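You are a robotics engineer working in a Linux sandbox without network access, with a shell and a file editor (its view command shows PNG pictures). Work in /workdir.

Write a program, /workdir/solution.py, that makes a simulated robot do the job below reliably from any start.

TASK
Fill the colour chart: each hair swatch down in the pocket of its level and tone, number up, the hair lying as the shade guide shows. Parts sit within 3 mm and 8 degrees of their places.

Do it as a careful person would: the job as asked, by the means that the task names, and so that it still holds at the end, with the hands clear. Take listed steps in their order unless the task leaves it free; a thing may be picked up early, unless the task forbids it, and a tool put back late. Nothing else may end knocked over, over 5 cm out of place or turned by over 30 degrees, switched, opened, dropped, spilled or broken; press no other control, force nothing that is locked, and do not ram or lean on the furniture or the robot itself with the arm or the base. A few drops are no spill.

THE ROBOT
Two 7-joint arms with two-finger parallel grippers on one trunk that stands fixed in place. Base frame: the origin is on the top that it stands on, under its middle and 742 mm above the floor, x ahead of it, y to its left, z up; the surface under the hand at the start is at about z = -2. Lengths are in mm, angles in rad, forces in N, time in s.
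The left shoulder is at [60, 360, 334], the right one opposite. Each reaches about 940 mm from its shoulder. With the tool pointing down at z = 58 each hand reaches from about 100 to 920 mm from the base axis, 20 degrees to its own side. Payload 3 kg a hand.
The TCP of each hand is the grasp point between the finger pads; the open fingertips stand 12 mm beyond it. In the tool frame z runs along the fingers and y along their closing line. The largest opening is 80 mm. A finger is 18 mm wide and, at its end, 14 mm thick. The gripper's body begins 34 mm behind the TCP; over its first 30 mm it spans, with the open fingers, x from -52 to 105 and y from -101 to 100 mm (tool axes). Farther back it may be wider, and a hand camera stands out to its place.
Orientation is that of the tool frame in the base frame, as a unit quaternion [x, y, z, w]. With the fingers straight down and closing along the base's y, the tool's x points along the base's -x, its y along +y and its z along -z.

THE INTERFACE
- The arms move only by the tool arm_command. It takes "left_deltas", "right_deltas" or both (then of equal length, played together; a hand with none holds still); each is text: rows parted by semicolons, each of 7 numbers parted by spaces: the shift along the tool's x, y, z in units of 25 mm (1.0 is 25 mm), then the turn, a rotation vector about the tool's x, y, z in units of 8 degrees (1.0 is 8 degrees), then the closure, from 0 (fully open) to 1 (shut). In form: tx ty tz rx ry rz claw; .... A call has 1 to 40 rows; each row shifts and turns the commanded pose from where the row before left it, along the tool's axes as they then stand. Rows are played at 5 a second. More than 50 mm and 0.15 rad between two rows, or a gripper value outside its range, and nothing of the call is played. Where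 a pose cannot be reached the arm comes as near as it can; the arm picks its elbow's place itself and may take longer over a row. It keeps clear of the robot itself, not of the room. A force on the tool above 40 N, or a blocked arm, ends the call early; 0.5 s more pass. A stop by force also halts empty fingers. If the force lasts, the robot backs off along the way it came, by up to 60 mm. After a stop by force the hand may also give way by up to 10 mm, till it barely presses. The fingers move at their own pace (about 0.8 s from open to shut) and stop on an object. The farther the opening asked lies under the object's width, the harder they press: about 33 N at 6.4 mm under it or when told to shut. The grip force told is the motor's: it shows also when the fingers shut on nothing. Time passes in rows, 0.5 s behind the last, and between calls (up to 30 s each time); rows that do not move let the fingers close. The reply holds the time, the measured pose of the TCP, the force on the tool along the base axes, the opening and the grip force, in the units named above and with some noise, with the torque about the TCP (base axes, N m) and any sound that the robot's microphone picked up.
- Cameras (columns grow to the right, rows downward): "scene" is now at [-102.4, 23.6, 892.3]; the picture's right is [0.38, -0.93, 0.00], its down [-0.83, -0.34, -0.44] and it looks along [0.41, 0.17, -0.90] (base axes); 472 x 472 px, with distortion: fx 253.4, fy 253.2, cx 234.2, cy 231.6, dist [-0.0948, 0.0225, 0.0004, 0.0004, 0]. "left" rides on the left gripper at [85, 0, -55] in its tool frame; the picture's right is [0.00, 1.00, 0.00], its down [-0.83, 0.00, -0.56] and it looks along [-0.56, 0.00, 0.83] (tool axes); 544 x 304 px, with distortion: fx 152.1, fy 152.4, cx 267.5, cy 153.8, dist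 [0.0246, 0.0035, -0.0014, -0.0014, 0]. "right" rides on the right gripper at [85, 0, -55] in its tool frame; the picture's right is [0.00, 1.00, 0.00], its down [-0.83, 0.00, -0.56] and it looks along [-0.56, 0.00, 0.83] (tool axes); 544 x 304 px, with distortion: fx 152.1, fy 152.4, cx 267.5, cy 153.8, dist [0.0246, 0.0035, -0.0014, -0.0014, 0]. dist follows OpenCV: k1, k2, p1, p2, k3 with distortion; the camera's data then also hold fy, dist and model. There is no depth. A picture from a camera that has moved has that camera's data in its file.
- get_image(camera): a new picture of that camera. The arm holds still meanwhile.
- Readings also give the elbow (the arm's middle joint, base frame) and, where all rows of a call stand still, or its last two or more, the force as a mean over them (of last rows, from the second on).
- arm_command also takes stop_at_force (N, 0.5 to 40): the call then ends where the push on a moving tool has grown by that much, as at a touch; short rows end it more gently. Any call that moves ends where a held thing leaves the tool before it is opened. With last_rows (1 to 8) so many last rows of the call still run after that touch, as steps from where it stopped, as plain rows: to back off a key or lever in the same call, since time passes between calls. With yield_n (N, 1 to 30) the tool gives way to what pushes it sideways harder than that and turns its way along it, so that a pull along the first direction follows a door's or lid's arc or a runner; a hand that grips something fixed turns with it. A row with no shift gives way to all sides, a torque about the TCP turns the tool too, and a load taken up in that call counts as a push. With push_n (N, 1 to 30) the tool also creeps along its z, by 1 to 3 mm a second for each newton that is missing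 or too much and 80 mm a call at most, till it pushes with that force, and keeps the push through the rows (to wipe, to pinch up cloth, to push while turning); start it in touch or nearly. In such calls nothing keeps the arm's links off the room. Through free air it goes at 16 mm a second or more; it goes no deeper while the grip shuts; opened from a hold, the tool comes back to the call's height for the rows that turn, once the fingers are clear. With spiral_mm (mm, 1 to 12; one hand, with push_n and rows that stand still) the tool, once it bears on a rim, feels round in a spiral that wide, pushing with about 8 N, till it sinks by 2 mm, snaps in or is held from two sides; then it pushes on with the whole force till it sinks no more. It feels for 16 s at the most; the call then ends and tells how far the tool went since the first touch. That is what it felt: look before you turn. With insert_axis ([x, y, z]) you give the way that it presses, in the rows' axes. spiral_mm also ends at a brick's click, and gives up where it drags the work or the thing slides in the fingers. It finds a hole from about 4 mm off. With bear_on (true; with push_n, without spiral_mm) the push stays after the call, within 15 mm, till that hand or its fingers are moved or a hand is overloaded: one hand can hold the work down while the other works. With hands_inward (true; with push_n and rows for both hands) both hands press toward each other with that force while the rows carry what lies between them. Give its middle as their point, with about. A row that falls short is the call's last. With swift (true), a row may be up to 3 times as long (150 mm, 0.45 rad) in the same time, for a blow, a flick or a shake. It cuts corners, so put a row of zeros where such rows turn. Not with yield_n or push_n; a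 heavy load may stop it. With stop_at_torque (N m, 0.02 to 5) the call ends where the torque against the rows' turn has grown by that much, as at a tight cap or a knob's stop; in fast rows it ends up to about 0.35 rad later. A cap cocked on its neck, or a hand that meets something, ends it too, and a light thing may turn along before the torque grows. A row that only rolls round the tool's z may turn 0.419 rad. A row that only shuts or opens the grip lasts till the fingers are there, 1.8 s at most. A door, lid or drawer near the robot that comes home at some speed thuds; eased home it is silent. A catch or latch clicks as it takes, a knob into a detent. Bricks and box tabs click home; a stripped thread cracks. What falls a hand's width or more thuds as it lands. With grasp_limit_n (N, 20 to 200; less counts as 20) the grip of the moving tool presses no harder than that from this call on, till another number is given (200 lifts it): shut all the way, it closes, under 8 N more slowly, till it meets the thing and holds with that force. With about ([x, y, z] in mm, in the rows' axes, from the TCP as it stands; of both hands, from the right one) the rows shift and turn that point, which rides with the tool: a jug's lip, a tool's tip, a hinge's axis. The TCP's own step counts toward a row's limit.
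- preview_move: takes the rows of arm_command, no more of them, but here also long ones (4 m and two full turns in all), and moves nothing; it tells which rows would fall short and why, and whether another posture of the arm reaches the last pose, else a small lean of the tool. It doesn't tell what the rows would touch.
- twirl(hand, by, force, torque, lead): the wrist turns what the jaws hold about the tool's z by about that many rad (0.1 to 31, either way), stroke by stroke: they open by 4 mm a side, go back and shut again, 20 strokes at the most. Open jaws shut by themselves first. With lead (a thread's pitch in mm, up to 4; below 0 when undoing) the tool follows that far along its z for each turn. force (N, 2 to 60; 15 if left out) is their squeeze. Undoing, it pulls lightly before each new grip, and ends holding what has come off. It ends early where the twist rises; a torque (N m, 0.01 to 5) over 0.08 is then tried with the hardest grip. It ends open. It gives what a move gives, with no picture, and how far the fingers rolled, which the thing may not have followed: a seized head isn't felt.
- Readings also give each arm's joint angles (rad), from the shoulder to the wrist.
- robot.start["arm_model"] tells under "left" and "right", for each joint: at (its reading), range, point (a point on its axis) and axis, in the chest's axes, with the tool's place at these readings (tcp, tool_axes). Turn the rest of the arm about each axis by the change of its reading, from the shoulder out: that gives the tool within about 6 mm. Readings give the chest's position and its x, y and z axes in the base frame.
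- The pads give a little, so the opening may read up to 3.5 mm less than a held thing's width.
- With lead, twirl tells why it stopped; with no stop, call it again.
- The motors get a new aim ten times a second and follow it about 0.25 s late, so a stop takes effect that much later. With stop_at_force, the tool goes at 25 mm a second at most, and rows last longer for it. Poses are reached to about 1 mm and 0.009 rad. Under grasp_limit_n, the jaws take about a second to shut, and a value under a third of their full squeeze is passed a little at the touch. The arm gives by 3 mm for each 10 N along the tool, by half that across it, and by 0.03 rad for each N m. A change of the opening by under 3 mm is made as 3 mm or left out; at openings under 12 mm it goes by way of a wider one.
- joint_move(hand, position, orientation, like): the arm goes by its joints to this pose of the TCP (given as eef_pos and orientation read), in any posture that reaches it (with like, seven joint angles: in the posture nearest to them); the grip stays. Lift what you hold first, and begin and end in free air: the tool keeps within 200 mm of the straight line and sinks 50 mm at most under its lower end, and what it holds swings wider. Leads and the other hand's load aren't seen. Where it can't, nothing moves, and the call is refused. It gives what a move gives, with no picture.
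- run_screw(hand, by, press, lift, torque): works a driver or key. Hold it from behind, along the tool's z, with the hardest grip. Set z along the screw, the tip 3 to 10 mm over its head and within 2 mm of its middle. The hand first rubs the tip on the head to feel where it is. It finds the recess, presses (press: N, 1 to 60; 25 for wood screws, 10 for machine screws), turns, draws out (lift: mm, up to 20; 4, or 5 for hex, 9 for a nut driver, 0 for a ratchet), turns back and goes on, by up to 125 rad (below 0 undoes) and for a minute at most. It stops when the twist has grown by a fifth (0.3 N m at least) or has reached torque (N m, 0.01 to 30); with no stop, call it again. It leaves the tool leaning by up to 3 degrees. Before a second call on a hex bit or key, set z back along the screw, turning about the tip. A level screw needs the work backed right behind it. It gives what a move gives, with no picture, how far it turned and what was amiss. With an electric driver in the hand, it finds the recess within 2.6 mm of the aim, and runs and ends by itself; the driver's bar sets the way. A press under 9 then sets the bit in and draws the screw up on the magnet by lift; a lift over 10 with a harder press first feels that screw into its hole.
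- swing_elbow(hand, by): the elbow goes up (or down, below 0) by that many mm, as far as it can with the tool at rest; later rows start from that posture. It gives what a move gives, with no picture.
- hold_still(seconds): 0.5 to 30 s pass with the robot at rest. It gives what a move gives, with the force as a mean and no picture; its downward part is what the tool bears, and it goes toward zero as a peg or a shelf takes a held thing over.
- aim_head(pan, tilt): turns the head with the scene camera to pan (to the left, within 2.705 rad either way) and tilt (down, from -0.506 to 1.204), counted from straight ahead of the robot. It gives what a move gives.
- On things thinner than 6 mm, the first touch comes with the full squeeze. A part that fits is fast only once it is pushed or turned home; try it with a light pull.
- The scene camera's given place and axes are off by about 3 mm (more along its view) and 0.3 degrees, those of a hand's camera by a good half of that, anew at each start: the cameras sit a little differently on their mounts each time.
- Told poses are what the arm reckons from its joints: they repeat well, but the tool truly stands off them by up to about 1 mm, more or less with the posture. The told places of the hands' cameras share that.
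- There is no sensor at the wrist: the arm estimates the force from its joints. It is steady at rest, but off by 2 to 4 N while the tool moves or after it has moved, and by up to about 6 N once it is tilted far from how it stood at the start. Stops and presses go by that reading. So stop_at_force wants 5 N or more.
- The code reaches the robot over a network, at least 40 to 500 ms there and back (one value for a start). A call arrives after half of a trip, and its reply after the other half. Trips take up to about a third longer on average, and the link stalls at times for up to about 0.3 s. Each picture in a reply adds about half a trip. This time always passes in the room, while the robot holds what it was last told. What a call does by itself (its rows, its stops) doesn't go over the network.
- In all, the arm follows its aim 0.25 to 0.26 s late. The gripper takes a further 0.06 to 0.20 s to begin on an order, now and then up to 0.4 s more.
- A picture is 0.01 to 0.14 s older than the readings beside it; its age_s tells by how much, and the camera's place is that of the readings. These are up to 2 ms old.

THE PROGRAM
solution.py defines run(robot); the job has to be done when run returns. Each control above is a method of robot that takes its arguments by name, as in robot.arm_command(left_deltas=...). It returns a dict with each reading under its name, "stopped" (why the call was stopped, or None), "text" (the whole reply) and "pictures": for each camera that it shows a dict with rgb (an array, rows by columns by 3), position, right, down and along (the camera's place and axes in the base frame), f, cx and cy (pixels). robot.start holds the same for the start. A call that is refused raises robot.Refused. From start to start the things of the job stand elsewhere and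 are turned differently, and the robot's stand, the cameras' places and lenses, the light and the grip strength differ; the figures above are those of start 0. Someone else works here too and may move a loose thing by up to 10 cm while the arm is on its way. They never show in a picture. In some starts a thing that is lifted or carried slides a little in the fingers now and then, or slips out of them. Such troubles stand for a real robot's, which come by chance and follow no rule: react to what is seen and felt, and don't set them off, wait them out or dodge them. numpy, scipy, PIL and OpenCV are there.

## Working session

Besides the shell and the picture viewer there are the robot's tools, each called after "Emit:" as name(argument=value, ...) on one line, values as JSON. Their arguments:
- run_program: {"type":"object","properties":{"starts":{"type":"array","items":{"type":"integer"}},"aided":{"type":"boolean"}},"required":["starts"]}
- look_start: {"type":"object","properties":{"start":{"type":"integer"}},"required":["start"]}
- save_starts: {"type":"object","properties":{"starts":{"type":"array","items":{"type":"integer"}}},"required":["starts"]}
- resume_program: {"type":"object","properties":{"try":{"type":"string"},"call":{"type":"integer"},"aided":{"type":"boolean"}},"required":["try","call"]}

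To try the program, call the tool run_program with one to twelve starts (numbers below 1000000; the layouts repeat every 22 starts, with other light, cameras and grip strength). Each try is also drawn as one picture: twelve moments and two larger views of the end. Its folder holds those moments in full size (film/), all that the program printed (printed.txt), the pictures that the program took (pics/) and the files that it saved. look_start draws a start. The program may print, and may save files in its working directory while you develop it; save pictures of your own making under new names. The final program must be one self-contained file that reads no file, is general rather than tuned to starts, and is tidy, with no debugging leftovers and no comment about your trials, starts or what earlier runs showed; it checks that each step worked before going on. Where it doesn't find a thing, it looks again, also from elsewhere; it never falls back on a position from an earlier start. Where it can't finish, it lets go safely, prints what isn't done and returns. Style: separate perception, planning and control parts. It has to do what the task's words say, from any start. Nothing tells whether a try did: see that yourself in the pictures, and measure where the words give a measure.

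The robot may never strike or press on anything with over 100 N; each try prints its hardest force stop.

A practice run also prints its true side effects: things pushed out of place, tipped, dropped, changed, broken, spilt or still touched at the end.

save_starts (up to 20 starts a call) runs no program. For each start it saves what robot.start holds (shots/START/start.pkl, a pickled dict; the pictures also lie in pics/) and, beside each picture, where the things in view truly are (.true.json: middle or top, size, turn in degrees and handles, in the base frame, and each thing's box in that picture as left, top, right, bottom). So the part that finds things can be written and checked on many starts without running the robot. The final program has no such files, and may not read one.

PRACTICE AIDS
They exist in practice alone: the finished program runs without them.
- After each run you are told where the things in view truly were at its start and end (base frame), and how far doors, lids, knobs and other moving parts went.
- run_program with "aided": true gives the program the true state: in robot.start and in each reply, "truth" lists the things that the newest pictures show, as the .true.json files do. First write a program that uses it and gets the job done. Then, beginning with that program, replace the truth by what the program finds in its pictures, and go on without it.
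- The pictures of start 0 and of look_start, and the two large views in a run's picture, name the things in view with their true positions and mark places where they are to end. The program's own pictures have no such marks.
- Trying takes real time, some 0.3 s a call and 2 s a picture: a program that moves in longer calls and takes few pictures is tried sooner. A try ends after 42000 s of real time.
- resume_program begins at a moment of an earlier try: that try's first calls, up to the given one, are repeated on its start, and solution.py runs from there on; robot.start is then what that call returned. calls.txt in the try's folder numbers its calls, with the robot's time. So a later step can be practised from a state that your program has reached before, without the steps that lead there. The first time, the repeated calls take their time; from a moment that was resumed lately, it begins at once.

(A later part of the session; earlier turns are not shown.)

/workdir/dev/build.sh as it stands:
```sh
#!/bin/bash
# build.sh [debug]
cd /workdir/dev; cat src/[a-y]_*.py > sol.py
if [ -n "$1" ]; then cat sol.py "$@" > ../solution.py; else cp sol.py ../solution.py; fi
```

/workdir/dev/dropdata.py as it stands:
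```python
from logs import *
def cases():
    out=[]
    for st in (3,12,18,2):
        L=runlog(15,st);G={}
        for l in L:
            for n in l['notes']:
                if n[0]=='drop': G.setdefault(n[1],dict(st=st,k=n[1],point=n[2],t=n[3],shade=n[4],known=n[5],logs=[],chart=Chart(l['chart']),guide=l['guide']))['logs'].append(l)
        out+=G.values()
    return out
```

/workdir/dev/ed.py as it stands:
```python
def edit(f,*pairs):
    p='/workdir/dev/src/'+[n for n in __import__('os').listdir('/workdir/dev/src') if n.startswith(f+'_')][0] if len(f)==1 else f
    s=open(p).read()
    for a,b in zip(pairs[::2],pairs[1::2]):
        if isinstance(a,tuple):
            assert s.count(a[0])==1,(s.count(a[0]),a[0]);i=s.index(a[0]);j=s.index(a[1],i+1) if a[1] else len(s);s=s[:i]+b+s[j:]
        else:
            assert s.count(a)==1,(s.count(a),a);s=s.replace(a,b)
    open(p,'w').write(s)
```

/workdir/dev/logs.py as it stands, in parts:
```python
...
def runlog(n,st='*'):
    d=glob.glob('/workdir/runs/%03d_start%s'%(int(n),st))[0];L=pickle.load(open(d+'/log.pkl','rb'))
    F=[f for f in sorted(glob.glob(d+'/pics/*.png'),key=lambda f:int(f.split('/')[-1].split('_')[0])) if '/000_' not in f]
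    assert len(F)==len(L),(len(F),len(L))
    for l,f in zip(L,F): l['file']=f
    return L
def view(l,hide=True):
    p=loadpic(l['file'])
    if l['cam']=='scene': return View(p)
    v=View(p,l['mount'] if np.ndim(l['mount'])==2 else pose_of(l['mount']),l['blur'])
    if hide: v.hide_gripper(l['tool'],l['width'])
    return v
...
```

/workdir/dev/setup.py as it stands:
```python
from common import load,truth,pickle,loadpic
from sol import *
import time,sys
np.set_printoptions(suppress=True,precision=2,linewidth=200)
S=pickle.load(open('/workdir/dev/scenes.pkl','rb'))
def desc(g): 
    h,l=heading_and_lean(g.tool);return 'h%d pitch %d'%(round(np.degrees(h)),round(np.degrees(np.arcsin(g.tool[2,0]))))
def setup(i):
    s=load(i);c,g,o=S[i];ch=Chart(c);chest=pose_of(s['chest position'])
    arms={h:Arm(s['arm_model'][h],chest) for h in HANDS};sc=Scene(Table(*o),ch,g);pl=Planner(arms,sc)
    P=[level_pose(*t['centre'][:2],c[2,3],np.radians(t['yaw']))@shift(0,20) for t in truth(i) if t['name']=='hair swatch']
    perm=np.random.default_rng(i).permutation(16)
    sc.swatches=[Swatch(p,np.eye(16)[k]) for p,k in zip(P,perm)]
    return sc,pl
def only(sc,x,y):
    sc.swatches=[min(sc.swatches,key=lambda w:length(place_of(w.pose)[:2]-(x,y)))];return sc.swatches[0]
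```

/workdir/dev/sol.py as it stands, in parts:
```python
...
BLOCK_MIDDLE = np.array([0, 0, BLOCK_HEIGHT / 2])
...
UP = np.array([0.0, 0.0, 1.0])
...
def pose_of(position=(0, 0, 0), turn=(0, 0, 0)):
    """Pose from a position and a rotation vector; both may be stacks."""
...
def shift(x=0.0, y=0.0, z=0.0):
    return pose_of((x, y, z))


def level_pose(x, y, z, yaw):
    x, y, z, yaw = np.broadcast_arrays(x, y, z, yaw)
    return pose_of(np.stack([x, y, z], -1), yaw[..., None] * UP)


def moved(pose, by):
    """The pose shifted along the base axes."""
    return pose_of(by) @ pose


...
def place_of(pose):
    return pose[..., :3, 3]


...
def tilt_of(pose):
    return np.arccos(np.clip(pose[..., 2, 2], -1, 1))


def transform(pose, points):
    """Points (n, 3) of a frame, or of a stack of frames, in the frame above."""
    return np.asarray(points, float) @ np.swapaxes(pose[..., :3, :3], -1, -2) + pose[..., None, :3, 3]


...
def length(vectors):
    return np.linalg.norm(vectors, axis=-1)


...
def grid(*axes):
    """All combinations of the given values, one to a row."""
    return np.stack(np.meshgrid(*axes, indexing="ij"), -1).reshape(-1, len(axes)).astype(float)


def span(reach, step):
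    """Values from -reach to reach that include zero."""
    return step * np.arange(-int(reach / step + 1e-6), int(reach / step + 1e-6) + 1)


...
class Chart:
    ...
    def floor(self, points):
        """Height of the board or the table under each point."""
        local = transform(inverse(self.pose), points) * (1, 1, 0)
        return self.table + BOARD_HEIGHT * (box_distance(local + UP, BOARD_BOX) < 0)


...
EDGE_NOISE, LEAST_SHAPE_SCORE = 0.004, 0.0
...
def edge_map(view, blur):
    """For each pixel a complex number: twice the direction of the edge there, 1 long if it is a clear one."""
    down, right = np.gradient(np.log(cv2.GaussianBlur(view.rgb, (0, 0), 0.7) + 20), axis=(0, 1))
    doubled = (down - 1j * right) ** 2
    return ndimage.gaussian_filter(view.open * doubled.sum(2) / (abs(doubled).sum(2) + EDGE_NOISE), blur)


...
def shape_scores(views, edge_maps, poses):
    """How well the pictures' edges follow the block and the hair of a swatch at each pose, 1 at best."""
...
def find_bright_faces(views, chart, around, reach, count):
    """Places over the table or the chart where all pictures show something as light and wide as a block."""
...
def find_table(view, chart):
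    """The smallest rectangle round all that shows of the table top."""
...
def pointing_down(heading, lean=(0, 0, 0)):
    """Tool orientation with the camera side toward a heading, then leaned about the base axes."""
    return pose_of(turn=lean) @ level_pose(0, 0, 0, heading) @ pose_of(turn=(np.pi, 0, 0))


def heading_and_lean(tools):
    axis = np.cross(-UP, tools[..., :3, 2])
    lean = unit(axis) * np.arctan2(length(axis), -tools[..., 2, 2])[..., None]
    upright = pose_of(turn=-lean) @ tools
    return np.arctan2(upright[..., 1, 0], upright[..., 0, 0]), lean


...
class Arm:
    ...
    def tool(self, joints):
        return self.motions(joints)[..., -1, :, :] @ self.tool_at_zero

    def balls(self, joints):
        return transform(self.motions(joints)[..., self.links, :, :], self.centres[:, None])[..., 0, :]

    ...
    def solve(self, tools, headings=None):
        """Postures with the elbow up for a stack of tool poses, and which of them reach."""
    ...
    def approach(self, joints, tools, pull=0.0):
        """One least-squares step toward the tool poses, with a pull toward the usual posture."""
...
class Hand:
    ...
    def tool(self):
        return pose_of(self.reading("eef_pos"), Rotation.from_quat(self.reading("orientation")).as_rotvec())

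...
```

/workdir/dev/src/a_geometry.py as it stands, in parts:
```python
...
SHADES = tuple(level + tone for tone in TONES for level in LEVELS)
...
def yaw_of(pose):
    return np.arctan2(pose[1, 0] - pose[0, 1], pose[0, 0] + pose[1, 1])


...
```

View /workdir/tmp/a.png

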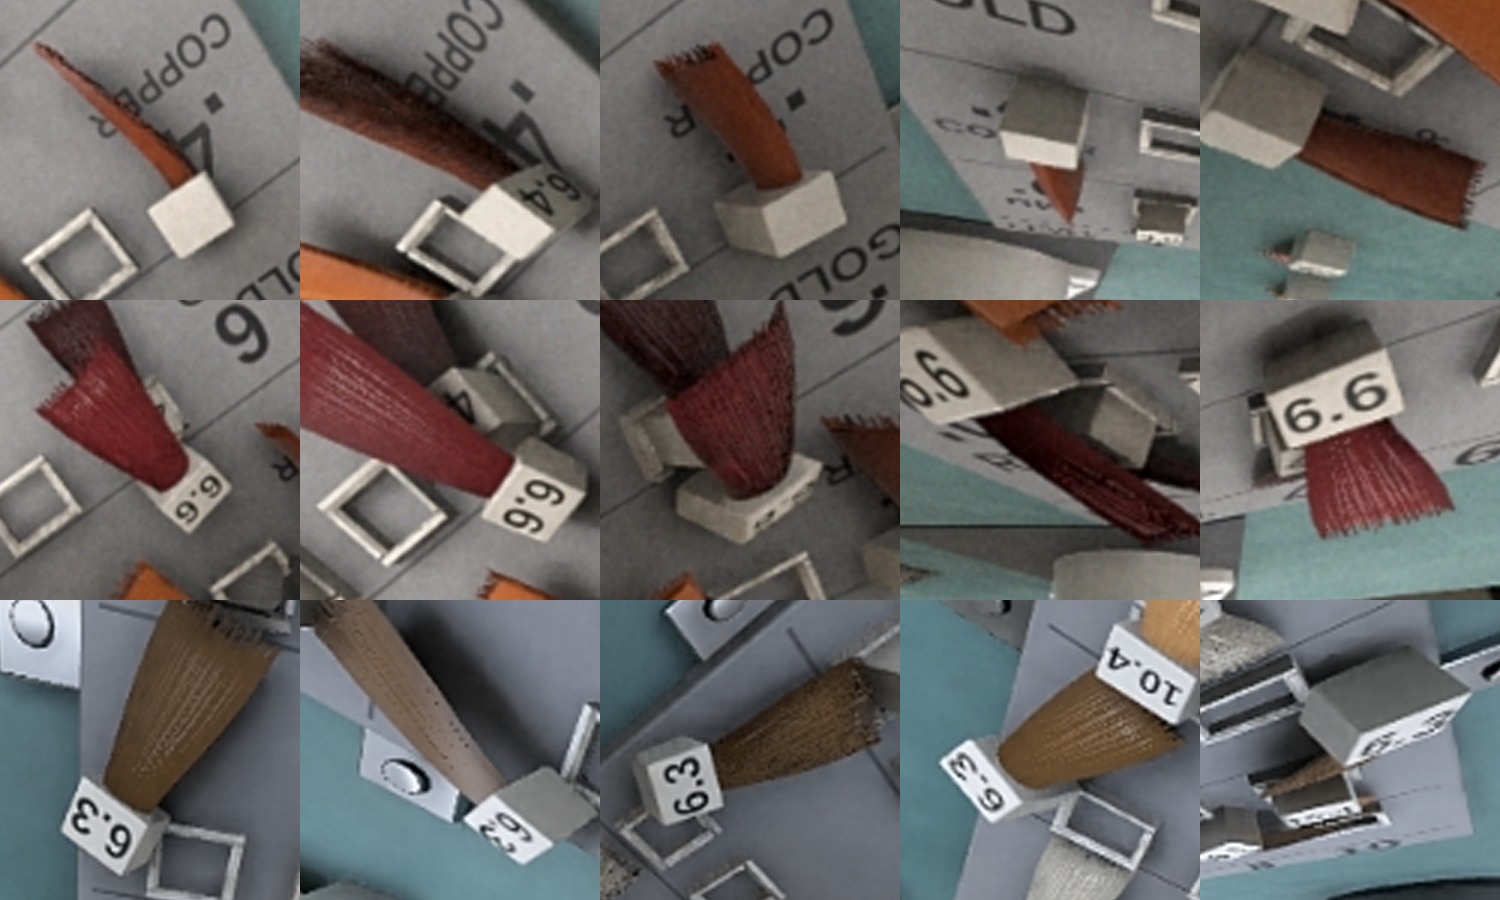

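```bash
cd /workdir/dev; python - <<'E'
from ed import edit
edit('b',('def find_shape(views','def find_table(view, chart):'),'''def likely_attitudes():
    """The ways round that a fallen swatch may lie, or stand on its end."""
    yaws = np.arange(40) * np.pi / 20
    angles = np.vstack([grid(yaws, span(0.6, 0.2), np.arange(12) * np.pi / 6), grid(yaws, [-np.pi / 2], [0])])
    return pose_of(turn=Rotation.from_euler("ZXY", angles).as_rotvec())


def find_shape(views, chart, around, reach, known):
    """Pose of a swatch that lies any way up near a point and is none of the known ones, or None."""
    rough, fine = ([edge_map(view, blur) for view in views] for blur in (2.2, 0.8))
    taken = np.array([transform(pose, [BLOCK_MIDDLE])[0] for pose in known] + [1000 * UP])

    def possible(places):
        return (length(places[:, None] - taken).min(1) > 12) & (places[:, 2] > chart.floor(places) + 4)

    def score(blocks, edge_maps):
        return shape_scores(views, edge_maps, blocks @ pose_of(-BLOCK_MIDDLE)) * possible(place_of(blocks))

    places = find_bright_faces(views, chart, around, reach, 30) - BLOCK_MIDDLE
    trials = [moved(likely_attitudes(), place) for place in places[possible(places)][:6]]
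    if not trials:
        return None
    blocks = np.vstack([poses[np.argsort(-score(poses, rough))[:24]] for poses in trials])
    random = np.random.default_rng(0)
    for size in np.geomspace(3.5, 0.3, 24):
        nudges = size * np.vstack([np.zeros(6), random.normal(size=(30, 6))])
        trials = blocks[:, None] @ pose_of(0.6 * nudges[:, :3], nudges[:, 3:] * (0.035, 0.07, 0.035))
        scores = score(trials.reshape(-1, 4, 4), rough if size > 1.2 else fine).reshape(len(blocks), -1)
        kept = np.argsort(-scores.max(1))[:int(0.8 * len(blocks)) + 3]
        blocks = trials[kept, scores[kept].argmax(1)]
    find_shape.score = scores.max()
    return blocks[0] @ pose_of(-BLOCK_MIDDLE) if scores.max() > LEAST_SHAPE_SCORE else None


''')
E
./build.sh dbg.py; cat > t_shape.py <<'E'
from dropdata import *
import sol
C=cases();sub=eval(sys.argv[1]);txt=[];neg=[]
for i,c in enumerate(C):
    V=[view(c['logs'][k]) for k in sub];t0=time.time()
    T=list({tuple(t['centre']):t for l in c['logs'][:4] for t in l['truth'] if t['name']=='hair swatch'}.values())
    known=[level_pose(*t['centre'],np.radians(t['yaw']))@shift(0,20,-9) for t in T if t['tilt']<40]
    todo=[t for t in T if t['tilt']>=40 and length((t['centre']-c['point'])[:2])<75]
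    if not todo: continue
    for j in range(4):
        P=find_shape(V,c['chart'],c['point'],90,known);s=find_shape.score
        m=transform(P,[(0,-20,9)])[0];t=min(T,key=lambda t:length(m-t['centre']));e=length(m-t['centre'])
        if e<6 and t in todo: todo.remove(t);txt.append('%.2f/%.1f/%d'%(s,e,np.degrees(tilt_of(P))-t['tilt']))
        if e>=6: neg.append(s)
        known.append(P)
        if s<.4: break
    txt+=['MISS%d'%i]*len(todo)
print(sub,*txt,np.sort(neg)[-4:],'%.0fs'%(time.time()-t0))
E
export OMP_NUM_THREADS=1; (python t_shape.py 0,1,2,3 ;python t_shape.py 0,1,2 )& (python t_shape.py 1,2,3,4; python t_shape.py 0,1,2,3,4); wait
```

```text
(1, 2, 3, 4) MISS0 0.58/1.6/-2 0.53/1.2/-2 0.59/1.7/-2 0.59/1.1/0 0.59/1.1/0 MISS9 0.50/0.3/0 0.47/0.9/1 0.61/0.7/-1 0.56/2.2/-1 MISS18 MISS21 MISS21 MISS24 MISS24 0.54/1.2/0 0.57/1.0/-1 [0.3  0.31 0.33 0.35] 3s
(0, 1, 2, 3) 0.60/0.4/0 0.61/0.9/0 0.60/1.1/0 0.72/0.7/1 0.56/1.0/0 0.64/1.3/0 0.57/1.6/1 0.57/0.7/-3 0.47/0.5/1 0.63/0.5/0 0.61/0.8/-2 0.47/1.8/1 0.65/0.8/0 MISS21 0.58/1.0/-1 0.51/1.1/0 0.59/1.0/0 0.63/1.0/-1 [0.35 0.35 0.36 0.37] 3s
(0, 1, 2) 0.63/0.8/-3 0.63/0.9/2 MISS5 0.74/0.5/1 0.66/1.2/0 0.67/1.2/1 0.56/1.5/3 0.58/0.7/-2 0.49/0.6/-2 0.70/0.7/0 0.64/0.7/-2 0.48/2.0/3 0.69/0.7/-1 0.58/0.9/0 0.63/1.2/-1 0.53/1.0/0 0.60/1.0/0 0.64/1.1/0 [0.37 0.37 0.38 0.41] 2s
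(0, 1, 2, 3, 4) 0.54/0.7/0 0.59/1.3/-1 0.57/0.9/-1 0.64/2.0/-2 0.60/0.9/0 0.62/1.1/1 MISS9 0.55/0.4/-1 0.48/1.0/3 0.65/0.5/0 0.58/1.3/-3 0.49/1.2/3 0.60/0.5/0 MISS21 0.54/1.0/-2 0.52/0.9/0 0.58/0.8/0 0.60/1.2/0 [0.31 0.32 0.32 0.33] 4s
```

```bash
cd /workdir/dev; cat > t.py <<'E'
from setup import *
sc,pl=setup(4);arm=pl.arms['left'];rng=np.random.default_rng(0);R=[]
for k in range(300):
    T=moved(pointing_down(rng.uniform(0,6.28)),(rng.uniform(150,550),rng.uniform(-300,500),60))
    q,ok=arm.solve(T[None])
    if not ok[0] or length(T[:2,3]-arm.shoulder[:2])<250: continue
    a=rng.uniform(-1.1,1.1);p=q.copy()
    for i in range(60):
        p[0,2]+=np.clip(a-p[0,2],-.1,.1)*(i<50);p,e=arm.approach(p,T[None])
    if e[0]>.004: continue
    W=arm.tool(np.linspace(q[0],p[0],11));d=place_of(W)-place_of(T)
    R.append((abs(p-q).max(),length(arm.balls(p[0])-arm.balls(q[0])).max(),d[:,2].min(),d[:,2].max(),length(d[:,:2]).max(),np.degrees(tilt_of(W@pose_of(turn=(np.pi,0,0))).max())))
R=np.array(R)
for a,b in ((0,.3),(.3,.6),(.6,.9),(.9,2)):
    m=(R[:,0]>a)&(R[:,0]<=b);print(a,m.sum(),'stray',R[m,1].mean().round(),'sink',R[m,2].min().round(1),'rise',R[m,3].max().round(1),'side',R[m,4].max().round(1),'tilt',R[m,5].max().round(1))
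E
python t.py; grep -B7 -A1 "fingers met" ../runs/015_start18/printed.txt | cut -c1-150 | head -3; cat > t.py <<'E'
from logs import *
for st,ns in ((18,range(362,376)),(2,range(390,406))):
  for l in runlog(15,st):
    if l['n'] in ns:
        for n in l['notes']:
            if n[0]=='read':
                m=transform(n[1],[(0,-20,9)])[0];t=min(l['truth'],key=lambda t:length(m-t['centre']));print(st,l['n'],SHADES[n[2].argmax()],n[2].max().round(3),place_of(n[1]),'err',m-t['centre'],np.degrees([yaw_of(n[1]),tilt_of(n[1])]).round(),t['yaw'],t.get('tilt'))
    if l['n'] in ns and st==18: G=l['guide'];T=l['tool'];print('  tool',place_of(T),np.degrees(heading_and_lean(T)[0]).round(),np.degrees(np.arcsin(T[2,0])).round(),'guide',place_of(G@shift(0,96.5)),np.degrees(yaw_of(G)).round(1))
E
python t.py
```

```text
0 46 stray 21.0 sink -4.1 rise 0.0 side 2.2 tilt 0.5
0.3 51 stray 64.0 sink -17.7 rise 0.0 side 10.9 tilt 2.5
0.6 61 stray 116.0 sink -41.2 rise 0.0 side 30.2 tilt 6.3
0.9 44 stray 165.0 sink -72.9 rise 0.0 side 63.6 tilt 12.0
 540.4    read 10.4(0.96/1.1/0.9) 4.4(0.98/1.1/1.6) 10.3(0.99/2.9/5.2) 2.0s
 544.0    read 10.3(0.98/1.4/1.6) 0.4s
R drop {'name': 'hair swatch', 'centre': [350.0, 343.0, 4.0], 'size': [25.0, 56.0, 18.0], 'yaw': -133.0, 'tilt': 0, 'foot_top_z': [-5.0, 13.0]}
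18 367 8.4 0.99 [523.84 -28.44  -5.86] err [ 0.01 -0.09 -0.86] [115.   0.] 115.0 0
  tool [583.8  -3.2  57.6] -156.0 -0.0 guide [695.75 151.41  -5.8 ] -89.5
18 370 8.4 0.983 [523.84 -28.9   -6.04] err [ 0.11 -0.76 -1.04] [114.   0.] 115.0 0
  tool [524.7 -27.9  56.1] -155.0 -0.0 guide [695.75 151.41  -5.8 ] -89.5
18 375 8.4 0.99 [523.64 -28.33  -5.84] err [-0.18  0.   -0.84] [115.   0.] 115.0 0
18 375 6.3 0.909 [473.49 135.13   2.76] err [-0.72  4.21 -4.24] [5. 0.] 6.0 5
  tool [579.7   3.   76.8] -150.0 0.0 guide [695.75 151.41  -5.8 ] -89.5
2 397 10.6 0.981 [372.35 503.66  -5.3 ] err [-0.45  0.94 -0.3 ] [54.  0.] 54.0 0
2 400 10.6 0.951 [373.69 503.77  -5.15] err [ 0.88  1.03 -0.15] [54.  0.] 54.0 0
2 404 10.6 0.953 [373.57 503.82  -5.55] err [ 0.75  1.06 -0.55] [54.  0.] 54.0 0
```

```bash
cd /workdir/runs; grep swing 012_start16/printed.txt | cut -c1-200 | head -12; cat 01[35]_start*/printed.txt | grep ' posture ' | sed 's/.*\] //' | awk '{d=$3-$4; if(d<0)d=-d; m=$3-$1; if(m<0)m=-m; w=$4-$1; if(w<0)w=-w; n++; if(m<0.005)stay++; else if(d>0.15){off++; if(m>w+0.15){over++; s=s" ("$1" "$3" "$4")"}}; if(m>0.6)big++} END{print n,"stay",stay,"off",off,"over",over,"big",big; print s}' | cut -c1-900; grep -A3 "#367\|#370" 015_start18/printed.txt | head; grep -n "^ *37[01]" 015_start18/calls.txt | cut -c1-200
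```

```text
  swing [ 0.29  0.49  0.92  2.3  -0.68  0.64 -2.38] [ 0.56  0.37  0.64  2.32 -0.42  0.56 -2.56] 131.0 78.0 head pan, tilt: [0.183, 1.1]
  swing [ 0.24  0.54  0.96  2.29 -0.74  0.67 -2.34] [ 0.65  0.36  0.56  2.33 -0.36  0.54 -2.6 ] 146.0 66.0 head pan, tilt: [0.183, 1.1]
526 stay 26 off 3 over 2 big 120
 (-0.199 -0.733 -0.53) (-0.48 0.398 0.0)
370:370 592.0 s get_image
371:371 596.2 s arm_command
```

```bash
cd /workdir/dev; wc -l src/*; cat src/a_geometry.py
```

```text
  200 src/a_geometry.py
  664 src/b_perception.py
  549 src/c_planning.py
  135 src/d_control.py
  343 src/e_job.py
 1891 total
"""Fill the colour chart: every hair swatch into the pocket of its level and tone.

Parts of this file: geometry, perception, planning, control and the job itself.
Poses are 4 x 4 matrices in the base frame; lengths are in mm and angles in rad.
Table, chart, guide and swatch frames have x to the right of their print, y away from
the reader and z up. A swatch's origin is under the middle of its block, and its
hair points along -y.
"""
import collections
import contextlib
import functools
import itertools
from dataclasses import dataclass

import cv2
import numpy as np
from scipy import ndimage
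from scipy.optimize import least_squares, linear_sum_assignment
from scipy.sparse.csgraph import dijkstra
from scipy.spatial.transform import Rotation

# ----------------------------------------------------------------------------
# Geometry
# ----------------------------------------------------------------------------

HANDS = ("left", "right")
LEVELS = ("4", "6", "8", "10")
TONES = (".1", ".3", ".4", ".6")
SHADES = tuple(level + tone for tone in TONES for level in LEVELS)

BLOCK_WIDTH, BLOCK_DEPTH, BLOCK_HEIGHT = 20.0, 16.0, 18.0
SWATCH_LENGTH = 56.0
BLOCK_BOX = ((-10, -8, 0), (10, 8, BLOCK_HEIGHT))
HAIR_BOX = ((-12.5, -48, 0), (12.5, -8, 14))
BLOCK_MIDDLE = np.array([0, 0, BLOCK_HEIGHT / 2])
# Elliptic sections of the hair: y, height of the middle, half width and half thickness.
HAIR_SECTIONS = np.array([(-9, 11, 7, 3), (-18, 10.5, 8.8, 2.8), (-27, 8.5, 10.5, 2.4), (-36, 6, 11.7, 2), (-45, 3, 12.3, 1.4)])

BOARD_HEIGHT, RIM_HEIGHT = 10.0, 5.0
COLUMN_X = 46.0 * np.array([-1.5, -0.5, 0.5, 1.5])
ROW_Y = 69.0 * np.array([1.5, 0.5, -0.5, -1.5])
BOARD_BOX = ((-148.5, -181, 0), (104, 122.5, BOARD_HEIGHT))
TABS_BOX = ((-167, -26, 0), (122, -4, 5))

GUIDE_WIDTH, GUIDE_DEPTH, GUIDE_HEIGHT = 420.0, 193.0, 265.0
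GUIDE_BOX = ((-GUIDE_WIDTH / 2, 0, 0), (GUIDE_WIDTH / 2, GUIDE_DEPTH, GUIDE_HEIGHT))

SIDE_GAP, DESK_CLUTTER = 35.0, 250.0

FINGERTIP = 12.4
FULL_OPENING = 80.0
CAMERA_PLACE = (85.0, 0.0, -55.0)
ARM_PLATES = (((-110, 255, -15), (165, 465, 0)), ((-110, -465, -15), (165, -255, 0)))
POST_FOOT_BOX = ((-55, -55, 0), (55, 55, 55))
POST_PLATE = ((-120, -28, 87), (87, 28, 105))

UP = np.array([0.0, 0.0, 1.0])


def other_hand(hand):
    return HANDS[1 - HANDS.index(hand)]


def pose_of(position=(0, 0, 0), turn=(0, 0, 0)):
    """Pose from a position and a rotation vector; both may be stacks."""
    position, turn = np.broadcast_arrays(np.asarray(position, float), np.asarray(turn, float))
    stack = position.shape[:-1]
    pose = np.zeros(stack + (4, 4))
    pose[..., :3, :3] = Rotation.from_rotvec(turn.reshape(-1, 3).copy()).as_matrix().reshape(stack + (3, 3))
    pose[..., :3, 3] = position
    pose[..., 3, 3] = 1
    return pose


def shift(x=0.0, y=0.0, z=0.0):
    return pose_of((x, y, z))


def level_pose(x, y, z, yaw):
    x, y, z, yaw = np.broadcast_arrays(x, y, z, yaw)
    return pose_of(np.stack([x, y, z], -1), yaw[..., None] * UP)


def moved(pose, by):
    """The pose shifted along the base axes."""
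    return pose_of(by) @ pose


def inverse(pose):
    return np.linalg.inv(pose)


def place_of(pose):
    return pose[..., :3, 3]


def yaw_of(pose):
    return np.arctan2(pose[1, 0] - pose[0, 1], pose[0, 0] + pose[1, 1])


def tilt_of(pose):
    return np.arccos(np.clip(pose[..., 2, 2], -1, 1))


def transform(pose, points):
    """Points (n, 3) of a frame, or of a stack of frames, in the frame above."""
    return np.asarray(points, float) @ np.swapaxes(pose[..., :3, :3], -1, -2) + pose[..., None, :3, 3]


def turn_between(a, b):
    """Rotation vector, in a's axes, that turns pose a into pose b."""
    return Rotation.from_matrix(a[:3, :3].T @ b[:3, :3]).as_rotvec()


def straight_line(start, goal, step):
    """Evenly spaced poses after the start, up to the goal."""
    way, turn = place_of(goal) - place_of(start), turn_between(start, goal)
    shares = np.linspace(0, 1, int(max(length(way) / step, length(turn) / 0.1)) + 2)[1:, None]
    return moved(start @ pose_of(turn=shares * turn), shares * way)


def length(vectors):
    return np.linalg.norm(vectors, axis=-1)


def unit(vectors):
    return vectors / (length(vectors)[..., None] + 1e-9)


def wrapped(angle):
    return (angle + np.pi) % (2 * np.pi) - np.pi


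def grid(*axes):
    """All combinations of the given values, one to a row."""
    return np.stack(np.meshgrid(*axes, indexing="ij"), -1).reshape(-1, len(axes)).astype(float)


def span(reach, step):
    """Values from -reach to reach that include zero."""
    return step * np.arange(-int(reach / step + 1e-6), int(reach / step + 1e-6) + 1)


def corners(box, margin=0.0):
    return grid(*zip(np.subtract(box[0], margin), np.add(box[1], margin)))


def box_distance(points, box):
    """Signed distance of points from an axis-parallel box."""
    beyond = np.maximum(np.subtract(box[0], points), np.subtract(points, box[1]))
    return length(np.maximum(beyond, 0)) + np.minimum(beyond.max(-1), 0)


@dataclass
class Table:
    """The table top's middle and half sizes. Walls stand behind it and to its left."""

    pose: np.ndarray
    half: np.ndarray

    def margins(self, points):
        """How far points lie inside the left, far, right and near edges."""
        x, y, _ = np.moveaxis(transform(inverse(self.pose), points), -1, 0)
        return np.array([self.half[0] + x, self.half[1] - y, self.half[0] - x, self.half[1] + y])

    def edge_distance(self, points):
        return self.margins(points).min(0)

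    def wall_distance(self, points):
        """Distance from the walls and from whatever stands on the desk to the right."""
        left, far, right, _ = self.margins(points)
        return np.minimum.reduce([left + SIDE_GAP, far, np.maximum(right + 2 * SIDE_GAP, points[..., 2] - DESK_CLUTTER)])


@dataclass
class Chart:
    """The chart's pose (origin on the table, under the pockets' middle) and its headings."""

    pose: np.ndarray
    levels: tuple = LEVELS
    tones: tuple = TONES

    @property
    def table(self):
        return self.pose[2, 3]

    def seat(self, shade):
        """Where a swatch belongs, in the chart's frame."""
        level, tone = shade[:-2], shade[-2:]
        return shift(COLUMN_X[self.levels.index(level)], ROW_Y[self.tones.index(tone)], BOARD_HEIGHT)

    def pocket(self, shade):
        return self.pose @ self.seat(shade)

    def floor(self, points):
        """Height of the board or the table under each point."""
        local = transform(inverse(self.pose), points) * (1, 1, 0)
        return self.table + BOARD_HEIGHT * (box_distance(local + UP, BOARD_BOX) < 0)
```

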